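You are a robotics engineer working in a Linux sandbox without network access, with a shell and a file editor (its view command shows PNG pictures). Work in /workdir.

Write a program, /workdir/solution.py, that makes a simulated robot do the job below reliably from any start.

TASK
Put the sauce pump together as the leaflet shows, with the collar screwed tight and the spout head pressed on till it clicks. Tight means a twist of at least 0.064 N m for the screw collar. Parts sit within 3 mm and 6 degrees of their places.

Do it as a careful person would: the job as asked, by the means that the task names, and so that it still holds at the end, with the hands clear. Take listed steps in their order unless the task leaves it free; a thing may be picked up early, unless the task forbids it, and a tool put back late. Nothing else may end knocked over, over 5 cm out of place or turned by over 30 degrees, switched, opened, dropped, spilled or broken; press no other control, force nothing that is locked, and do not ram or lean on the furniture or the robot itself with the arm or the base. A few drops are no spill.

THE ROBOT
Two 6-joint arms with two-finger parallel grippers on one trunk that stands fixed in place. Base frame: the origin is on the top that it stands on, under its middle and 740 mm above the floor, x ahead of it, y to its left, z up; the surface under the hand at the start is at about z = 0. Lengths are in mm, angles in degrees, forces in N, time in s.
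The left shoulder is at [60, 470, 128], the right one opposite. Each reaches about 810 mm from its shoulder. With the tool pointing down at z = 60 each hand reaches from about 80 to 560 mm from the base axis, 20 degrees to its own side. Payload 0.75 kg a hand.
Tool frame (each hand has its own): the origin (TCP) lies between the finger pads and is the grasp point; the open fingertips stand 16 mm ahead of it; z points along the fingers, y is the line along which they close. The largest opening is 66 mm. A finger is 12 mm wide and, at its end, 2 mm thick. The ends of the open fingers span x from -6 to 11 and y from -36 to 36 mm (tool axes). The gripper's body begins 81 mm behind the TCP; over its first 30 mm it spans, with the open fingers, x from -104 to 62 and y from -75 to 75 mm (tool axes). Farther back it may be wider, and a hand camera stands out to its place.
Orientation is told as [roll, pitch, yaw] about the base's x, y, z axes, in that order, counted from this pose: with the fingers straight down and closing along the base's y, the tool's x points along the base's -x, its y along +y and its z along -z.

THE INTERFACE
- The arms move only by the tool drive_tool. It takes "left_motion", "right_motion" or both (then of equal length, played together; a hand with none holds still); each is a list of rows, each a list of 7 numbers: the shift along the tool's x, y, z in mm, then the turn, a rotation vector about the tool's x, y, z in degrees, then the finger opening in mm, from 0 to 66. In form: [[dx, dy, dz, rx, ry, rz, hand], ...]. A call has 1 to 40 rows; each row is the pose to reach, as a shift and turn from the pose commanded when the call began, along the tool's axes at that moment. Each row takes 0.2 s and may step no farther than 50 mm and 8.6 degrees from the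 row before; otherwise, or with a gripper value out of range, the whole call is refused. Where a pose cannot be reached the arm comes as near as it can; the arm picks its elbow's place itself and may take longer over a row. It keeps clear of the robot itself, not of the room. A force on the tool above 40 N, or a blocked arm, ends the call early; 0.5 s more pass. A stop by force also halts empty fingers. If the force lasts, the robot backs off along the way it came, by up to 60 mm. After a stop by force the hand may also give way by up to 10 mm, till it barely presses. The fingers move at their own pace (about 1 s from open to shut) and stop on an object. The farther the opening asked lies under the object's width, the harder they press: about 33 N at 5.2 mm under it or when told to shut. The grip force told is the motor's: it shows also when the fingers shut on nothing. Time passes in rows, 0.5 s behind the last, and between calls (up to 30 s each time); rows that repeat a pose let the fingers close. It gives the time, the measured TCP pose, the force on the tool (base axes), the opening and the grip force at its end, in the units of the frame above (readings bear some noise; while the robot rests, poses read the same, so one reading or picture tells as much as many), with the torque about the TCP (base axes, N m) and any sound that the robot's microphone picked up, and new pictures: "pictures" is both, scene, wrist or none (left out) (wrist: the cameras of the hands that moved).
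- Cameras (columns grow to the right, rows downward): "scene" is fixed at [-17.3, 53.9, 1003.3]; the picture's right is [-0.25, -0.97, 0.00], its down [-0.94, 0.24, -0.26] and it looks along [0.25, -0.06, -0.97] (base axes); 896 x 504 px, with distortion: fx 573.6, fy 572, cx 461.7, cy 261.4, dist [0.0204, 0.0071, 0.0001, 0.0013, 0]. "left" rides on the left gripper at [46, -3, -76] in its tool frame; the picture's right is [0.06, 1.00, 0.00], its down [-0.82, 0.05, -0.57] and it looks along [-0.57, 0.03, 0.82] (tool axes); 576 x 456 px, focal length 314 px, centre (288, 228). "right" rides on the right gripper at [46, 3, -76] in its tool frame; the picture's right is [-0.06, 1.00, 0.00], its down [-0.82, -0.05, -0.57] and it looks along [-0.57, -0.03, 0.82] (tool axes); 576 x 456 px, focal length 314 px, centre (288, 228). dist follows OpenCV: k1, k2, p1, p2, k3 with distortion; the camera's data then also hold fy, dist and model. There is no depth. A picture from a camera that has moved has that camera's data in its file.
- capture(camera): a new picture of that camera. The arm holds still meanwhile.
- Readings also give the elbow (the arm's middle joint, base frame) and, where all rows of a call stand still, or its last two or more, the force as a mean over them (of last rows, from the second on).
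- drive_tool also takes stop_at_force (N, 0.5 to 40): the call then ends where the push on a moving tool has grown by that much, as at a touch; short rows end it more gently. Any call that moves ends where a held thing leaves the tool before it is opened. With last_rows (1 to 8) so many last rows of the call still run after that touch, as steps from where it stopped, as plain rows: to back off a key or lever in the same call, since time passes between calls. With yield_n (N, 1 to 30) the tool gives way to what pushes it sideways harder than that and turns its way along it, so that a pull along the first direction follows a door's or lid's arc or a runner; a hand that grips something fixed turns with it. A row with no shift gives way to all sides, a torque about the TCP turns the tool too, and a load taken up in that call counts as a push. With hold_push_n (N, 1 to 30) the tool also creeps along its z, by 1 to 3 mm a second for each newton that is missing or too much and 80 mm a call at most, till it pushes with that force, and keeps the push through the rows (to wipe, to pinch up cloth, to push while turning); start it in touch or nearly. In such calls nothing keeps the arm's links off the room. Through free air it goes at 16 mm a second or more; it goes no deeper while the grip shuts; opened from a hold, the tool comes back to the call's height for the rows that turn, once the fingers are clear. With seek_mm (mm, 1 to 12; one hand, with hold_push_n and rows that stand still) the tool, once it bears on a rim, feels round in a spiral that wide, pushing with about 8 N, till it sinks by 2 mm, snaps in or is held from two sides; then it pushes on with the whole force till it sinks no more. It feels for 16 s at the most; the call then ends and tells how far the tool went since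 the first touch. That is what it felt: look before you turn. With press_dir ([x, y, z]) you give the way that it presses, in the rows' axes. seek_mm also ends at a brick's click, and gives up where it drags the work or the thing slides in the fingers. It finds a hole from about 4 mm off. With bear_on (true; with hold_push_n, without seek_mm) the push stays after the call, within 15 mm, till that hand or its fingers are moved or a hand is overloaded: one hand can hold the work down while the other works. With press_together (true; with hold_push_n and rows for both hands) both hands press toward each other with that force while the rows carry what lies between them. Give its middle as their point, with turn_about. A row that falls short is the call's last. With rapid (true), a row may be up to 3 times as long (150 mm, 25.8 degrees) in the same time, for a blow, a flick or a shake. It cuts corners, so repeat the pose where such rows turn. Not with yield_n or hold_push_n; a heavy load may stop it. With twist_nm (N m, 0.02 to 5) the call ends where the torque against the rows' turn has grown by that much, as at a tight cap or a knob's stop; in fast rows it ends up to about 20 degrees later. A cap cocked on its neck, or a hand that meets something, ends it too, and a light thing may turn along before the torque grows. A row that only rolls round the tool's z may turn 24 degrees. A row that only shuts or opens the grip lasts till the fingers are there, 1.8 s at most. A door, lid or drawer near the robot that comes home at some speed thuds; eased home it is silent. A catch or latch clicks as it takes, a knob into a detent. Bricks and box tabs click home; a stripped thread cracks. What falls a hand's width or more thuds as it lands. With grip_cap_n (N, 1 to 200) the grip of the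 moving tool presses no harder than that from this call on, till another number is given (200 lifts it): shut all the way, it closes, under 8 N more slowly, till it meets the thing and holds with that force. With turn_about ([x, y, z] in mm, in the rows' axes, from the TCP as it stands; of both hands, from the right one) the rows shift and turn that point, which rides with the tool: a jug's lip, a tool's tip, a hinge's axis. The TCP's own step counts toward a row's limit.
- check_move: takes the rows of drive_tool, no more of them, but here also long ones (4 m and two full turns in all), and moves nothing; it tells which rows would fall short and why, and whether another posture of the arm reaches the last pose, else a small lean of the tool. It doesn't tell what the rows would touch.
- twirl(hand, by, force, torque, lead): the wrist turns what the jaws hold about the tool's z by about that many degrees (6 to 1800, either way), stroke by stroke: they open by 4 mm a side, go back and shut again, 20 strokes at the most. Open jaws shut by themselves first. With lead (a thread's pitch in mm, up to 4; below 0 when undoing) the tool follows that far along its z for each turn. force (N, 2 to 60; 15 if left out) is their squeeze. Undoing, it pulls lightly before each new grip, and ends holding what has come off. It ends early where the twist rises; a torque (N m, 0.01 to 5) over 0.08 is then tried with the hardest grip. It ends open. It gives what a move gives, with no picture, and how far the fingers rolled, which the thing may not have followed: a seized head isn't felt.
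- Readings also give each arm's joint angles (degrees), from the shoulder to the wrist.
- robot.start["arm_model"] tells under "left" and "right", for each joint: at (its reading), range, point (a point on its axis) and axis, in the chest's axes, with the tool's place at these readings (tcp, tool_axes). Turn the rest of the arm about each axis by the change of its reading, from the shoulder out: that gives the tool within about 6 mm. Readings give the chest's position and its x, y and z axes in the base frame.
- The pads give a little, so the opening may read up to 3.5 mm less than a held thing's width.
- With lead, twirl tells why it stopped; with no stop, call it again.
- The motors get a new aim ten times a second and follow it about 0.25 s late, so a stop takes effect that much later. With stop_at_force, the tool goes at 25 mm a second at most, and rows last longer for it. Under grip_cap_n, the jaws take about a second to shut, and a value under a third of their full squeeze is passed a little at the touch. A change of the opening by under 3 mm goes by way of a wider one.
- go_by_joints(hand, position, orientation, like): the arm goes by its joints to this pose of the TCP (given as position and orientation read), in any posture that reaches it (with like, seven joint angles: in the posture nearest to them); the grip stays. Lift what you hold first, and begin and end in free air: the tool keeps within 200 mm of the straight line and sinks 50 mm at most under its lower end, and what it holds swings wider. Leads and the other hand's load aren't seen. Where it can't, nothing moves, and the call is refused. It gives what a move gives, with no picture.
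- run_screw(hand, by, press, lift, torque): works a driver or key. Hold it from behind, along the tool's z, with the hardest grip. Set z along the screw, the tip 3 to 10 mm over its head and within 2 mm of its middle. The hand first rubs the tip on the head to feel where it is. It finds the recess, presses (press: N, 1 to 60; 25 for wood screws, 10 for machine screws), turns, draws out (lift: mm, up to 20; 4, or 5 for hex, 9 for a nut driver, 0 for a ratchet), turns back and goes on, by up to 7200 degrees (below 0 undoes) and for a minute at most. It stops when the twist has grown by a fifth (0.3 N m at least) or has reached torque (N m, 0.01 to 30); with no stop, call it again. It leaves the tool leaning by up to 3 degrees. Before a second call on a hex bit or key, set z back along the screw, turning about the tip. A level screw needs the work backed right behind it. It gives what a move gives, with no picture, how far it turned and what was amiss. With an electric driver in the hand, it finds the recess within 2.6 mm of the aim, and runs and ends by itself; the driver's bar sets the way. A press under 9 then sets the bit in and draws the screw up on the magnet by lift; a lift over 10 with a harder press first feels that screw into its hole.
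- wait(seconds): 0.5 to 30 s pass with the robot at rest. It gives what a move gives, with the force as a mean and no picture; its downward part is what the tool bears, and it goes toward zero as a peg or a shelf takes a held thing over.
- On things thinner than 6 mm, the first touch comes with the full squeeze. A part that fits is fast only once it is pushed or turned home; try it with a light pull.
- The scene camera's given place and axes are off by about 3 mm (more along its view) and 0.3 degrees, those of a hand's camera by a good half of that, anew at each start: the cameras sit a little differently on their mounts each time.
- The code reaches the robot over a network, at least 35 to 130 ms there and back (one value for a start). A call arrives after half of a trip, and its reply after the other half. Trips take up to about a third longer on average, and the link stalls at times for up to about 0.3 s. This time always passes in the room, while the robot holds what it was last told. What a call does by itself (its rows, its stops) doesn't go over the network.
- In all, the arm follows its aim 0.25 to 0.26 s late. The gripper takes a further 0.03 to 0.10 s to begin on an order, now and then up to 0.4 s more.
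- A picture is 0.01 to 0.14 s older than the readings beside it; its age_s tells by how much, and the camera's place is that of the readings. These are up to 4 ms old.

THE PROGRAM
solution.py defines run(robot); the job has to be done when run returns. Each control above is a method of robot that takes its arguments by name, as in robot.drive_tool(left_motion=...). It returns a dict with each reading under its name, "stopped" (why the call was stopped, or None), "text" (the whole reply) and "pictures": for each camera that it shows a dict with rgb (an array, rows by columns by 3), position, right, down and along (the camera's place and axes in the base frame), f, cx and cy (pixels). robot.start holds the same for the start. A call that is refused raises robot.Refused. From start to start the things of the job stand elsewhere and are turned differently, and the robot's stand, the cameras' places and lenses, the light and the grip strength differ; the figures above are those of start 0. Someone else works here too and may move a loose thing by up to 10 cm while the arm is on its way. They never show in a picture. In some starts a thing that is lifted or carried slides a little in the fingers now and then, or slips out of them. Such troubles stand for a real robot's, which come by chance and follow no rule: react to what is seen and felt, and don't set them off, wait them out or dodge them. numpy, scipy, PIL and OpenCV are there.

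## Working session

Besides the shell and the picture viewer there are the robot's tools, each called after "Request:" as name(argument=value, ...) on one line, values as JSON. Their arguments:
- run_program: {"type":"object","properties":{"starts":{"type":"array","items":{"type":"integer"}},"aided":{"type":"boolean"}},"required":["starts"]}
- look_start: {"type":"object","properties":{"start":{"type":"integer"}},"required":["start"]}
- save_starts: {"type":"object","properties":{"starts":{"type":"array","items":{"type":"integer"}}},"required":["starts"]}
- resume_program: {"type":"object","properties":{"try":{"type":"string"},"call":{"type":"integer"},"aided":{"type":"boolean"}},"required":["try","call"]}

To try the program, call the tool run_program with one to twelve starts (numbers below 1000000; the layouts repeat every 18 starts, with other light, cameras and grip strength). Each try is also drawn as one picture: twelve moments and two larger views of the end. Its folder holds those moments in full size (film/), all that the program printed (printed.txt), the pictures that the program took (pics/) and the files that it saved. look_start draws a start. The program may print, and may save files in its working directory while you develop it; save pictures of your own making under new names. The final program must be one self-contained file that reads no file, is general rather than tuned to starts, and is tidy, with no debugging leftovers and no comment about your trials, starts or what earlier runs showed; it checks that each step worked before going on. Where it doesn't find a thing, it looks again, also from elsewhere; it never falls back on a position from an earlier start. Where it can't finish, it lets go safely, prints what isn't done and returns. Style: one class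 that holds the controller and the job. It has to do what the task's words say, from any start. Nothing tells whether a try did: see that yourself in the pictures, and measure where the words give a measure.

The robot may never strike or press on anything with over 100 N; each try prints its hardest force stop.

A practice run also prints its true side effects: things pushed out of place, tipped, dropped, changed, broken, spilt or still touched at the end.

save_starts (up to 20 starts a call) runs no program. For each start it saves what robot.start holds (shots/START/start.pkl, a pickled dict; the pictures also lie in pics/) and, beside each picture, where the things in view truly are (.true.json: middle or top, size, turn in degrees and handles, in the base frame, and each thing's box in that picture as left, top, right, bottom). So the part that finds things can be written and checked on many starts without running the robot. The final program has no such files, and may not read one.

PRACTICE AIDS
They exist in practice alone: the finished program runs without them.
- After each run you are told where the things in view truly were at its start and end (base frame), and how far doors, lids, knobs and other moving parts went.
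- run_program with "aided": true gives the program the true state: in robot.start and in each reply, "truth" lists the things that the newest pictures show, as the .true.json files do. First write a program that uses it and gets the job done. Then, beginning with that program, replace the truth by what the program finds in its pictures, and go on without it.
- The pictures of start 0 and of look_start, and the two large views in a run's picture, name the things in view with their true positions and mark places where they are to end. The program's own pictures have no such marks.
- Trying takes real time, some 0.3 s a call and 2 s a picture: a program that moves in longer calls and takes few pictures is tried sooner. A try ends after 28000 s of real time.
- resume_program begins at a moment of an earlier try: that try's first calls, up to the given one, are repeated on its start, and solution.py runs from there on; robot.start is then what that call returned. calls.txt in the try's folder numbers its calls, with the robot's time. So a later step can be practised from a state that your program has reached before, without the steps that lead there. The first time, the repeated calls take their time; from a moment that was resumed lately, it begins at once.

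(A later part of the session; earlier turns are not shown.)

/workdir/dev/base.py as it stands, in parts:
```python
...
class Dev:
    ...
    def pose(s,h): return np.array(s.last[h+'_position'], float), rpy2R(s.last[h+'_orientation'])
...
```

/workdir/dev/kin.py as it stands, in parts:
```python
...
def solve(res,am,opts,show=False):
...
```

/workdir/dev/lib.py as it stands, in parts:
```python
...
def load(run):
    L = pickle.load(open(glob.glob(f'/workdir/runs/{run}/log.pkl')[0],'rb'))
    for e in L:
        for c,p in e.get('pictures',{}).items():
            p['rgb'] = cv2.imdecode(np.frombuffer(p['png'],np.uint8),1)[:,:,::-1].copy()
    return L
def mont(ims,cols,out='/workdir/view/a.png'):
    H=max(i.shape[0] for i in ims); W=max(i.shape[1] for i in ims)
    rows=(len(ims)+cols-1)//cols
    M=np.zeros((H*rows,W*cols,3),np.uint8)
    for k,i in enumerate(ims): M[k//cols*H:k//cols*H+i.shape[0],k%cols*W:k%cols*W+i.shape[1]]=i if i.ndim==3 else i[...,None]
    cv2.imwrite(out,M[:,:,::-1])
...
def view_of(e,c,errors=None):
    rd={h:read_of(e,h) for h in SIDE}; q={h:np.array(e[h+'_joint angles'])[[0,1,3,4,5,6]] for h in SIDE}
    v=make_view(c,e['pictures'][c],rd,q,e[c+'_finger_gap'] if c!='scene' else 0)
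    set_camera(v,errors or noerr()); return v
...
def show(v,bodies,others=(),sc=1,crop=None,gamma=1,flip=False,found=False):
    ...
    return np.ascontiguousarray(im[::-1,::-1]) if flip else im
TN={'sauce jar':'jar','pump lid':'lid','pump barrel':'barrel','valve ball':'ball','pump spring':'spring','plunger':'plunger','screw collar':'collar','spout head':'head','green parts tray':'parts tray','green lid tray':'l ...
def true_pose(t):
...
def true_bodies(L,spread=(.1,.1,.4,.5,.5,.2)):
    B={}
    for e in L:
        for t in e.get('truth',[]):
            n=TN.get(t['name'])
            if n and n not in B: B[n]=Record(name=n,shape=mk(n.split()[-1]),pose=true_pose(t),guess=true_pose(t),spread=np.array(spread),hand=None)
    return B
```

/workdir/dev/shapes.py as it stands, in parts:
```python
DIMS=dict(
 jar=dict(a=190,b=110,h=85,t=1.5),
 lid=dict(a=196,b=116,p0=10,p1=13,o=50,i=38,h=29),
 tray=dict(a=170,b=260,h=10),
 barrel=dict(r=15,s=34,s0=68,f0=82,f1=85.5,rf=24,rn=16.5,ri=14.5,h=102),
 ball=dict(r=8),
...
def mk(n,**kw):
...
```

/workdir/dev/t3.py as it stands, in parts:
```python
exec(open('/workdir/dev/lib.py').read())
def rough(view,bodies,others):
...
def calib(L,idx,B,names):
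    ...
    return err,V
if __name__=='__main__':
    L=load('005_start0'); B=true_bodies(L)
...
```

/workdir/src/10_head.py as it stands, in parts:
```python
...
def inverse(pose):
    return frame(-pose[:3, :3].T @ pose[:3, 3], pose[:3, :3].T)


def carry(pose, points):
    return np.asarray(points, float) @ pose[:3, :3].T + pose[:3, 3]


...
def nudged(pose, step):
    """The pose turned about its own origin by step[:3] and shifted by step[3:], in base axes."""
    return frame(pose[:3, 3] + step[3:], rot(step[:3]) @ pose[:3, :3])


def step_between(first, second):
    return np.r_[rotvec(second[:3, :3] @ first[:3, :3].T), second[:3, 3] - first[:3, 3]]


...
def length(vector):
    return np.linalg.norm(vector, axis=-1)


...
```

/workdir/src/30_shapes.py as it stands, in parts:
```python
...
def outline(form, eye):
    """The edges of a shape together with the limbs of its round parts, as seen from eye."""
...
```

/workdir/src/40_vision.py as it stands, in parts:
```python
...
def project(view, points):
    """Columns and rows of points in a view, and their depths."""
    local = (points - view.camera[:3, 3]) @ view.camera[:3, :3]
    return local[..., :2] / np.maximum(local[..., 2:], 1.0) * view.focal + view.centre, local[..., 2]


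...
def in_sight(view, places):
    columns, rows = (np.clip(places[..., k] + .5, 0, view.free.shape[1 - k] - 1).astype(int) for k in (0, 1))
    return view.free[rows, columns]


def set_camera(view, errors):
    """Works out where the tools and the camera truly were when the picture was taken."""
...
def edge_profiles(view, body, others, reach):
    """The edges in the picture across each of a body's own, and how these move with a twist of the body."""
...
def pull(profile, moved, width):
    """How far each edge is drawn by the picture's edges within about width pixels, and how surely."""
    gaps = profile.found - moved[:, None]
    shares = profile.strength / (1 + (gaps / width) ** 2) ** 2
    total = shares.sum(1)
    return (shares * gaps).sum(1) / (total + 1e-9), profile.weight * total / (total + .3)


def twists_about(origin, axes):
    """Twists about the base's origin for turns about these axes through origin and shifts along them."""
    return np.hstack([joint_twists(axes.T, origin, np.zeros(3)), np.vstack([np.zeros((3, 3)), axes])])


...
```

View /workdir/view/a.png

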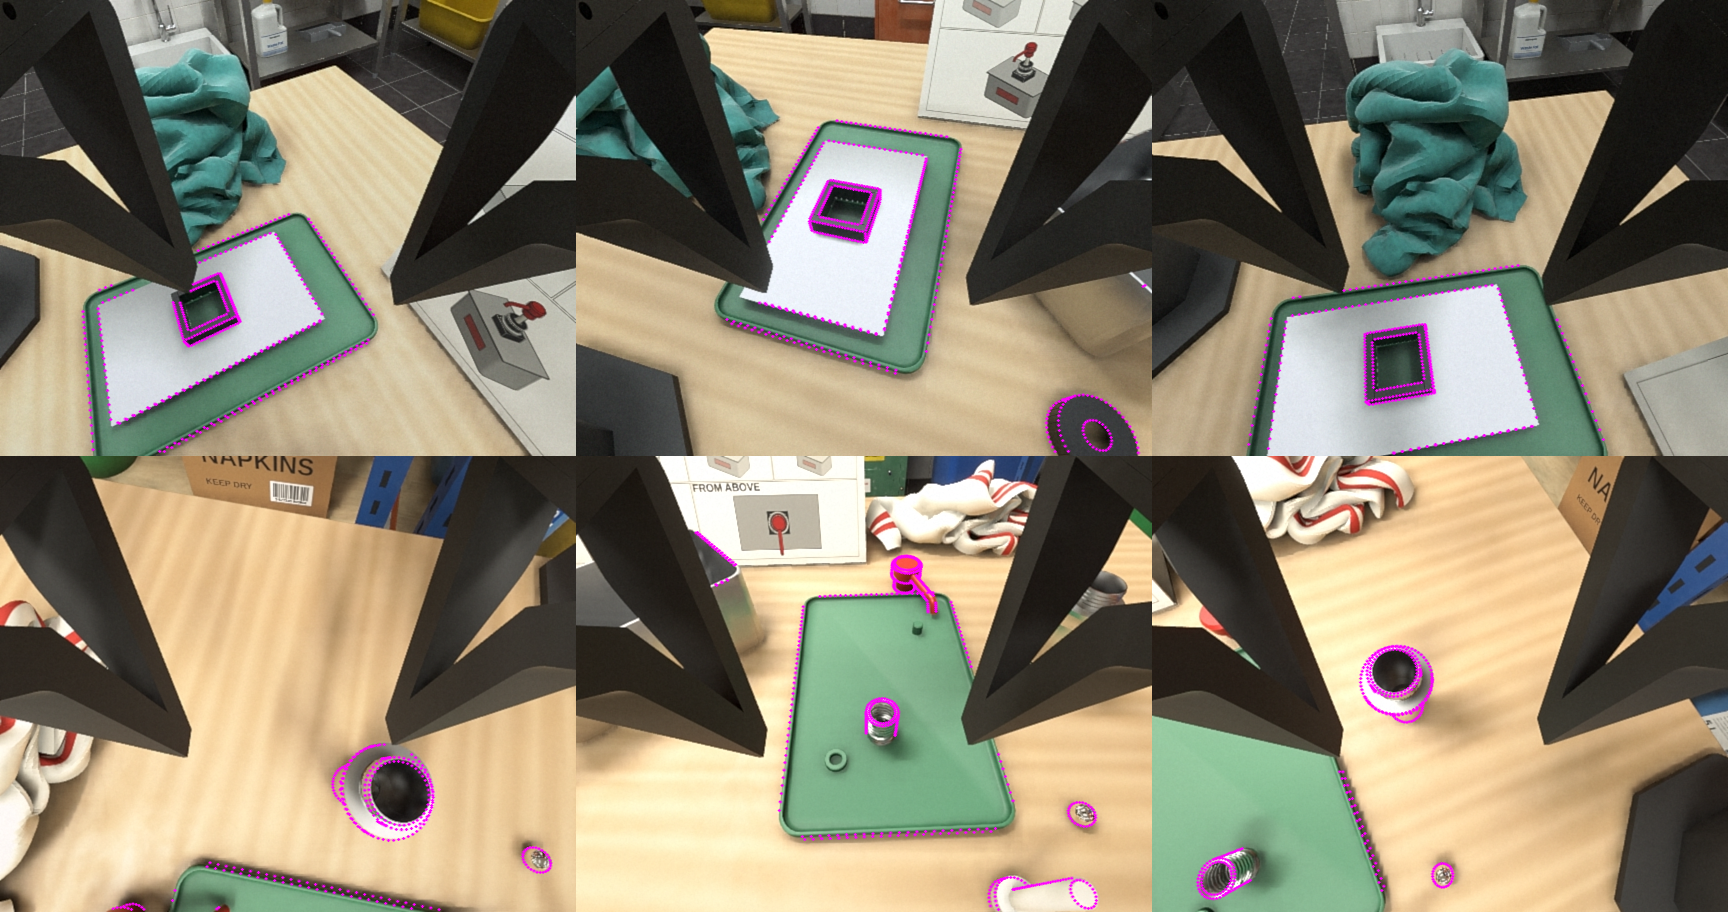

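```bash
cd /workdir; cat > dev/t4.py <<'E'
__name__='x'; exec(open('/workdir/dev/t3.py').read())
L=load('005_start0'); B=true_bodies(L); idx=[i for i,e in enumerate(L) if e.get('hand') and e['pictures']]
err,V=calib(L,idx,B,['jar','lid','parts tray','lid tray','collar'])
L8=load('008_start0'); V8={i:view_of(e,e['hand'],err) for i,e in enumerate(L8) if e.get('hand') and e['pictures'] and e['tag']!='gap'}
for i,v in V8.items(): v.tag=L8[i]['tag']; v.i=i
pickle.dump((err,V,V8,B),open('/tmp/cal0.pkl','wb'))
E
python dev/t4.py >/dev/null; cat > dev/t5.py <<'E'
exec(open('/workdir/dev/lib.py').read())
err,V,V8,B=pickle.load(open('/tmp/cal0.pkl','rb'))
oth=[B['jar'],B['lid']]
def dimsfit(name,views,fixed=(),widths=(3,2,1.5,1,1,.8,.8)):
    b=B[name]; n=name.split()[-1]; keys=[k for k in DIMS[n] if k not in fixed]; D0=dict(DIMS[n]); nk=len(keys)
    for w in widths:
        b.shape=mk(n); N=nk+6+6*len(views); H=np.zeros((N,N)); g=np.zeros(N)
        pr=np.r_[np.full(nk,2.),b.spread,np.tile(JITTER,len(views))]**-2.
        x0=np.r_[[DIMS[n][k]-D0[k] for k in keys],step_between(b.guess,b.pose),np.concatenate([v.jitter for v in views])]
        T=[]
        for j,v in enumerate(views):
            p=edge_profiles(v,b,oth,int(2.5*w+2))
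            if p is None: continue
            eye=carry(inverse(b.pose),v.camera[:3,3]); o0=outline(b.shape,eye); u0=project(v,carry(b.pose,o0[:,:3]))[0]
            m=length(p.places[:,None]-u0).argmin(1); J=np.zeros((len(m),N))
            for a,k in enumerate(keys):
                for eps in (.001,-.001):
                    o1=outline(mk(n,**{k:DIMS[n][k]+eps}),eye)
                    if len(o1)==len(o0): J[:,a]=((project(v,carry(b.pose,o1[:,:3]))[0]-u0)[m]*p.normals).sum(1)/eps; break
            J[:,nk:nk+6]=p.slopes@twists_about(b.pose[:3,3],np.eye(3)); J[:,nk+6+6*j:nk+12+6*j]=-p.slopes@twists_about(v.camera[:3,3],np.eye(3)); T.append((p,J))
        st=np.zeros(N)
        for it in range(8):
            H=np.diag(pr); g=-pr*(x0+st)
            for p,J in T:
                gp,s=pull(p,J@st,w); wt=s*2/max(w,1)**2; H+=J.T@(J*wt[:,None]); g+=J.T@(wt*gp)
            st+=1.3*np.linalg.solve(H,g)
        for a,k in enumerate(keys): DIMS[n][k]+=st[a]
        b.pose=nudged(b.pose,st[nk:nk+6])
        for j,v in enumerate(views): v.jitter=v.jitter+st[nk+6+6*j:nk+12+6*j]; set_camera(v,err)
    sd=np.sqrt(np.diag(np.linalg.inv(H))); b.shape=mk(n)
    print(name,' '.join(f'{k}={DIMS[n][k]:.2f}({sd[a]:.2f})' for a,k in enumerate(keys)),step_between(b.guess,b.pose))
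tag=lambda t:[v for v in V8.values() if v.tag==t]
if __name__=='__main__':
    dimsfit('lid',tag('lid')+tag('jar')+V[:24]); dimsfit('jar',tag('jar')+V); dimsfit('lid tray',tag('lid')+V[:24]); dimsfit('parts tray',V[24:])
    ims=[]
    for n in ('barrel','plunger','ball','head','collar','spring'):
        B[n].spread=np.array([.1,.1,3,1,1,.2])
        vs=tag(n) if n!='spring' else []
        dimsfit(n,vs+V,widths=(5,4,3,2,1.5,1,1,.8,.8))
        c=carry(B[n].pose,[0,0,dict(barrel=75,plunger=43,ball=8,head=17,collar=9,spring=18)[n]])
        if n=='spring': vs=sorted([v for v in V if in_sight(v,project(v,c)[0])],key=lambda v:length(v.camera[:3,3]-c))[:3]
        for v in {'barrel':vs[:4]+vs[6:7],'head':vs[0:6:2],'ball':vs[:1]}.get(n,vs[:3]):
            w=120 if n in('ball','spring','collar') else 180
            ims.append(show(v,[B[n]],oth,360//w,(c,w),flip=True))
    ims+= [show(v,[B['lid']],oth,2,(carry(B['lid'].pose,[0,0,25]),180),flip=True,gamma=.6) for v in tag('lid')[0:4:3]]
    mont(ims,5)
E
python dev/t5.py
```

```text
lid a=197.02(0.13) b=116.76(0.08) p0=12.01(0.25) p1=12.02(0.25) o=49.63(0.04) i=37.56(0.06) h=29.81(0.25) [-0.18 -0.02  0.08  0.05 -0.53  0.02]
jar a=189.32(0.11) b=109.06(0.07) h=85.66(0.23) t=1.57(0.02) [-0.1  -0.12  0.41  0.5   0.26  0.01]
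lid tray a=170.29(0.12) b=260.42(0.18) h=9.86(0.23) [-0.16 -0.09 -0.42 -0.2   0.14  0.19]
parts tray a=170.21(0.18) b=260.45(0.26) h=8.95(0.34) [ 0.07 -0.04 -0.04 -0.04 -0.29  0.12]
barrel r=15.88(0.02) s=32.41(0.32) s0=66.88(0.18) f0=82.55(0.12) f1=86.57(0.11) rf=23.92(0.02) rn=14.20(0.02) ri=14.21(0.02) h=102.58(0.12) [ 0.06 -0.04 -0.57 -0.08 -0.8   0.31]
plunger rp=12.72(0.04) hp=13.98(0.20) r=5.77(0.03) h=86.10(0.19) rt=4.87(0.06) c=1.50(2.00) [-0.07 -0.03 -0.    0.16 -0.37  0.26]
ball r=5.42(0.04) [ 0.    0.    0.    0.58 -2.03  0.2 ]
head r=16.78(0.03) rt=16.88(0.03) h=29.66(0.09) c=29.75(0.10) d0=17.81(0.12) rh=12.64(0.05) rs=3.91(0.02) s0=23.06(0.12) s1=22.88(0.15) sx=60.68(0.21) tx=67.93(0.92) tz=10.47(1.79) [ 0.03 -0.14 -0.03  0.33 -1.06  0.72]
collar r=21.22(0.02) h=15.13(0.09) ri=7.42(0.03) [-0.11 -0.01  0.    0.11  0.21  1.34]
spring r=10.84(0.03) h=33.58(0.31) ri=10.86(0.03) [-0.07  0.02 -0.01  0.21 -0.35 -0.02]
```

View /workdir/view/a.png

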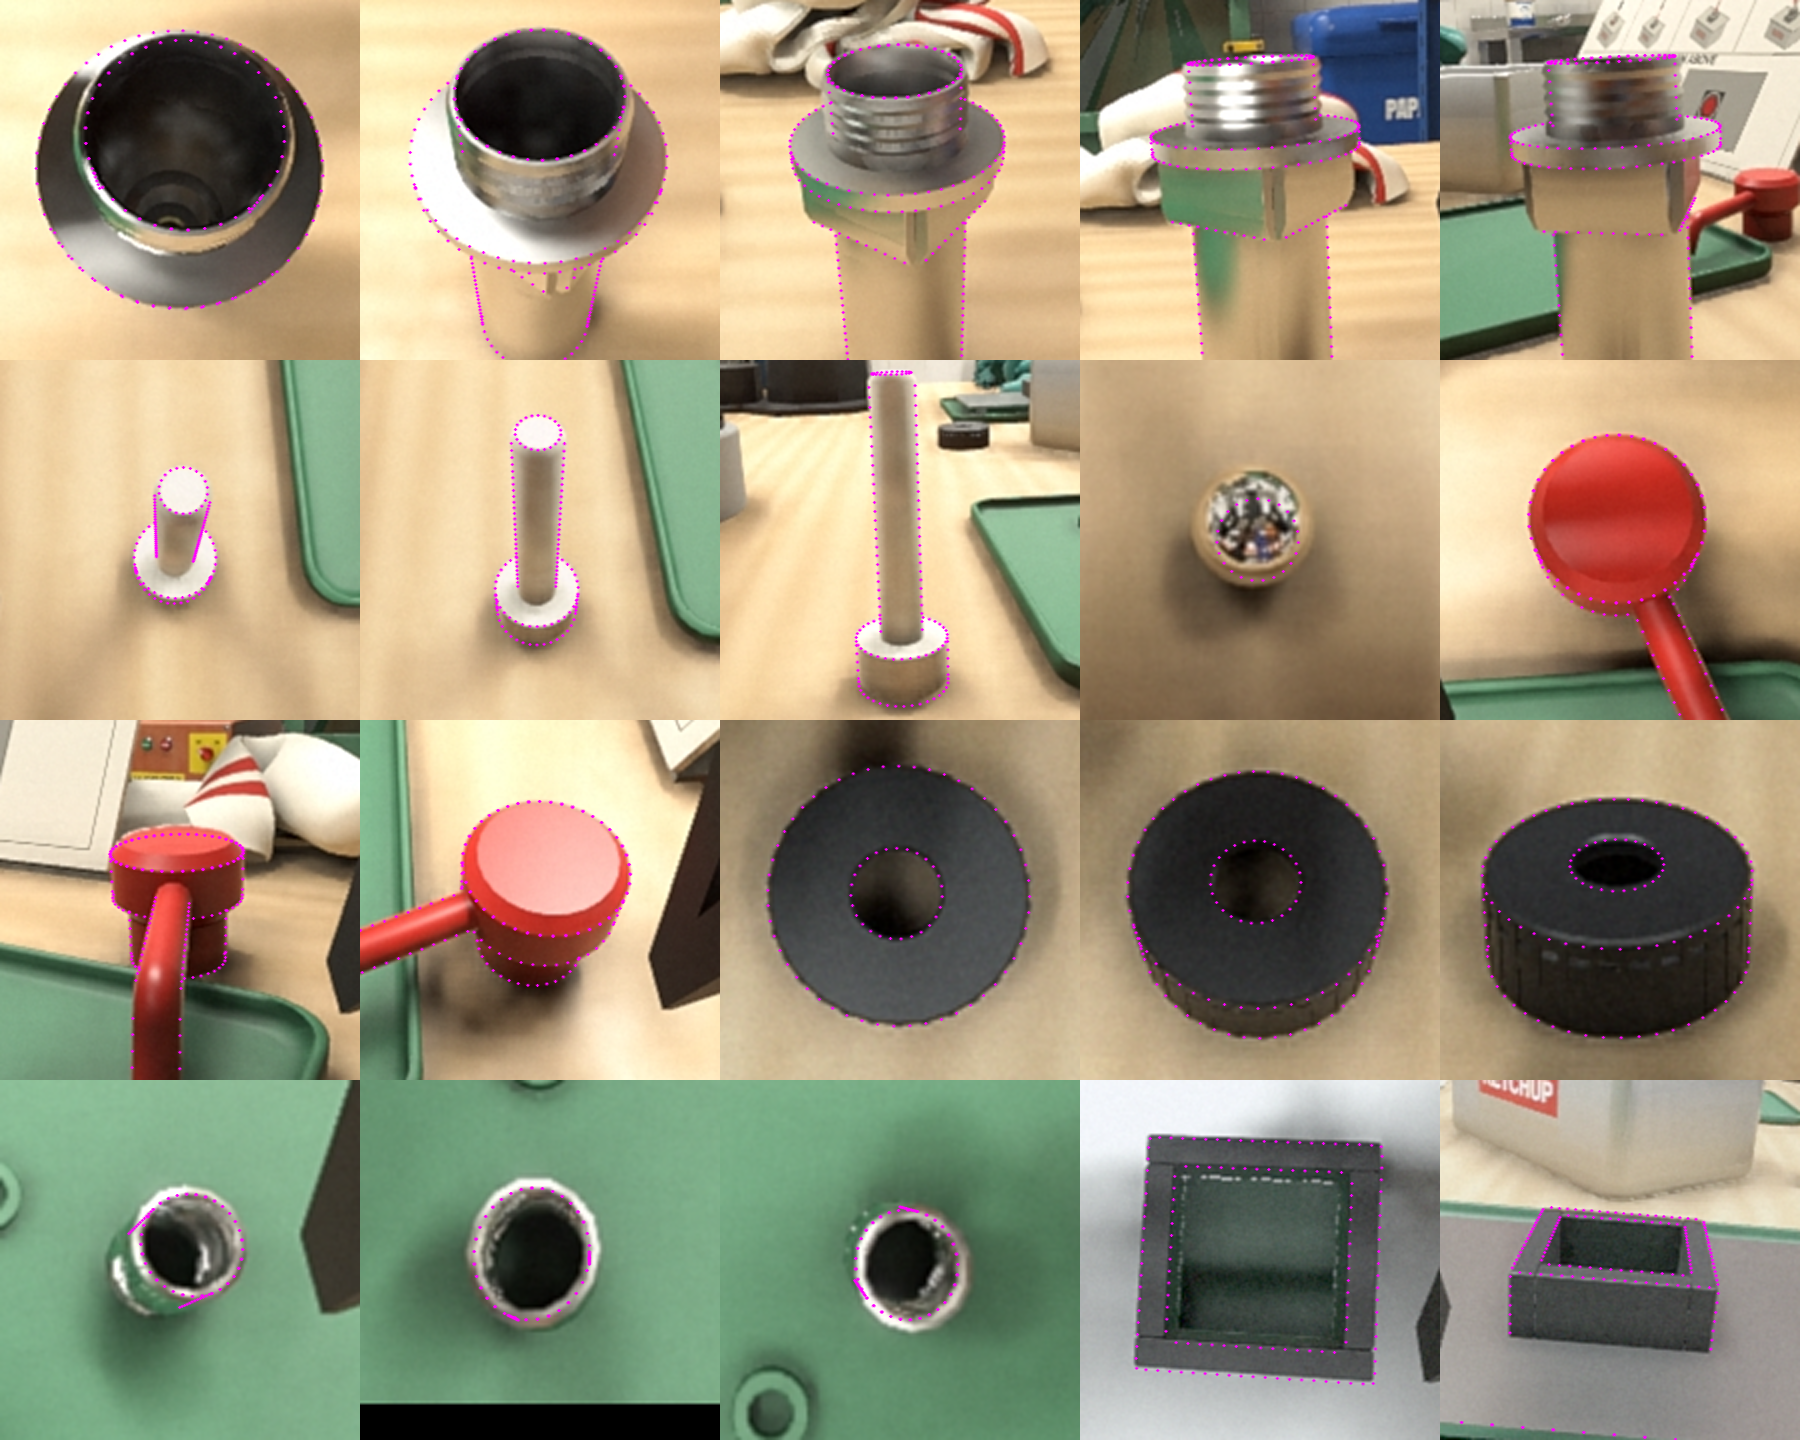

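```bash
cd /workdir; python - <<'E'
exec(open('dev/lib.py').read())
for s in range(18):
    T={}
    for k in (s,s+18):
        for f in glob.glob(f'shots/{k}/pics/*.true.json'):
            j=json.load(open(f))
            for t in (j if isinstance(j,list) else j.get('things',j.get('truth'))): T.setdefault(TN.get(t['name'],t['name']),t)
    o=f'{s:2d}'
    for n in ('jar','lid','barrel','ball','spring','plunger','collar','head'):
        if n not in T: o+=f' | {n} ?'; continue
        c=np.array(T[n]['centre']); o+=f" | {n[:2]} {c[0]:.0f},{c[1]:.0f}"+(f" {T[n]['yaw']:.0f}°" if n in('jar','head') else '')+f" L{length(c[:2]-[60,470]):.0f}"+(f" R{length(c[:2]-[60,-470]):.0f}" if n in('jar',) else '')+('' if not T[n]['tilt'] or n=='ball' else f" T{T[n]['tilt']}")
    print(o)
E
cat dev/fr2.py | head -40
```

```text
 0 | ja 347,107 130° L463 R644 | li 322,347 L289 | ba 316,-279 L792 | ba 177,-252 L731 | sp 249,-113 L613 | pl 128,-187 L661 | co 197,155 L344 | he 431,-167 -70° L737
 1 | ja 185,103 -94° L388 R586 | li 226,318 L225 | ba 74,-273 L743 | ba 135,-38 L514 | sp 171,-252 L730 | pl 304,103 L441 | co 232,-160 L653 | he 320,-173 -63° L694
 2 | ja 298,61 0° L473 R582 | li 273,268 L294 | ba 225,-194 L684 | ba 379,-315 L847 | sp 431,-242 L803 | pl -33,-139 L616 | co 234,-318 L807 | he 393,-98 15° L658
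 3 | ja 182,89 -102° L400 R572 | li 192,311 L207 | ba 340,164 L415 | ba 123,-110 L583 | sp 280,-61 L575 | pl 342,-211 L737 | co 205,-244 L729 | he 317,44 -130° L498
 4 | ja 315,164 -180° L398 R683 | li 269,340 L246 | ba 385,40 L539 | ba 441,11 L597 | sp 70,-73 L543 | pl 485,-207 L799 | co 290,69 L462 | he 86,-227 -5° L697
 5 | ja 292,97 7° L439 R613 | li 273,322 L259 | ba 457,-119 L710 | ba 114,-221 L693 | sp 395,-139 L695 | pl 430,56 L555 | co 442,-258 L822 | he 220,-80 -178° L573
 6 | ja 366,140 -175° L450 R682 | li 291,324 L273 | ba 478,-222 L808 | ba 362,-204 L739 | sp 121,127 L348 | pl 211,146 L357 | co 385,5 L567 | he 114,-172 -6° L644
 7 | ja 274,117 88° L413 R625 | li 320,327 L297 | ba 127,-217 L690 | ba 376,200 L416 | sp 280,-273 L775 | pl 424,115 L508 | co 303,-64 L587 | he 400,-270 80° L814
 8 | ja 348,77 161° L487 R618 | li 322,321 L301 | ba 313,-132 L653 | ba 246,242 L294 | sp 83,-73 L543 | pl 323,-268 L783 | co 493,-170 L773 | he 159,-202 -179° L679
 9 | ja 317,17 138° L521 R551 | li 227,232 L291 | ba 361,-181 L717 | ba 144,-137 L613 | sp 242,-121 L618 | pl 178,-261 L740 | co 69,-328 L798 | he 359,-327 -174° L851
10 | ja 245,110 97° L405 R609 | li 313,327 L291 | ba 447,52 L570 | ba 391,6 L570 | sp 451,-252 L821 | pl 407,-101 L668 | co 331,-88 L620 | he 135,-136 143° L611
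11 | ja 191,65 -87° L426 R551 | li 220,286 L244 | ba 347,-239 L765 | ba 263,-146 L649 | sp 75,-284 L754 | pl 196,-71 L558 | co 166,-180 L659 | he 279,-339 28° L838
12 | ja 202,99 -52° L397 R586 | li 175,315 L193 | ba 54,-248 L718 | ba 345,163 L419 | sp 366,-95 L643 | pl 345,-43 L587 | co 229,-250 L740 | he 186,-84 -120° L568
13 | ja 237,98 -96° L412 R595 | li 246,338 L228 | ba 374,28 L542 | ba 87,-164 L635 | sp 310,-52 L579 | pl 385,192 L428 | co 230,-313 L801 | he 224,-275 80° L763 T180
14 | ja 259,101 85° L419 R605 | li 268,337 L247 | ba 440,40 L574 | ba 349,-144 L679 | sp 409,-59 L634 | pl 222,-169 L659 | co 258,-232 L729 | he 437,-167 67° L740
15 | ja 182,89 -86° L400 R572 | li 166,296 L204 | ba 100,-274 L745 | ba 372,-177 L718 | sp 303,-82 L603 | pl 185,-266 L747 | co 288,101 L434 | he 269,-272 -27° L771
16 | ja 281,119 -91° L415 R629 | li 290,325 L272 | ba 465,-226 L805 | ba 201,-104 L591 | sp 387,178 L438 | pl 449,-31 L634 | co 104,-146 L618 | he 408,49 -60° L546
17 | ja 186,112 -16° L380 R595 | li 237,337 L221 | ba 48,-253 L723 | ba 50,80 L390 | sp 208,-104 L593 | pl 182,-62 L546 | co 204,-270 L754 | he 335,-199 66° L723
from base import *
L=pickle.load(open('/workdir/runs/007_start0/log.pkl','rb'))
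E=[e for e in L if e.get('tag')=='hyst']
im=np.full((900,1500,3),255,np.uint8)
for b in range(3):
    X=E[b*38:(b+1)*38]; h=X[0]['hand']
    C=np.array([ik(h,*e['cmd']) for e in X]); Q=np.array([ik(h,np.array(e[h+'_position']),rpy2R(e[h+'_orientation'])) for e in X])
    for j in range(6):
        ox,oy=j*250+125,b*300+150
        cv2.line(im,(ox-120,oy),(ox+120,oy),(0,0,0)); cv2.line(im,(ox,oy-140),(ox,oy+140),(0,0,0))
        for y in (-1,-.5,.5,1): cv2.line(im,(ox-120,int(oy-y*80)),(ox+120,int(oy-y*80)),(210,210,210))
        pts=np.c_[ox+(C[:,j]-C[0,j])*50,oy-(C[:,j]-Q[:,j])*80].astype(int)
        cv2.polylines(im,[pts],False,(255,0,0))
        for p in pts: cv2.circle(im,tuple(map(int,p)),2,(0,0,255),-1)
    print(np.round(np.diff([e['time_s'] for e in X])[:5],2), np.round(Q[-1]-Q[-2],2))
cv2.imwrite('../view/a.png',im)
```

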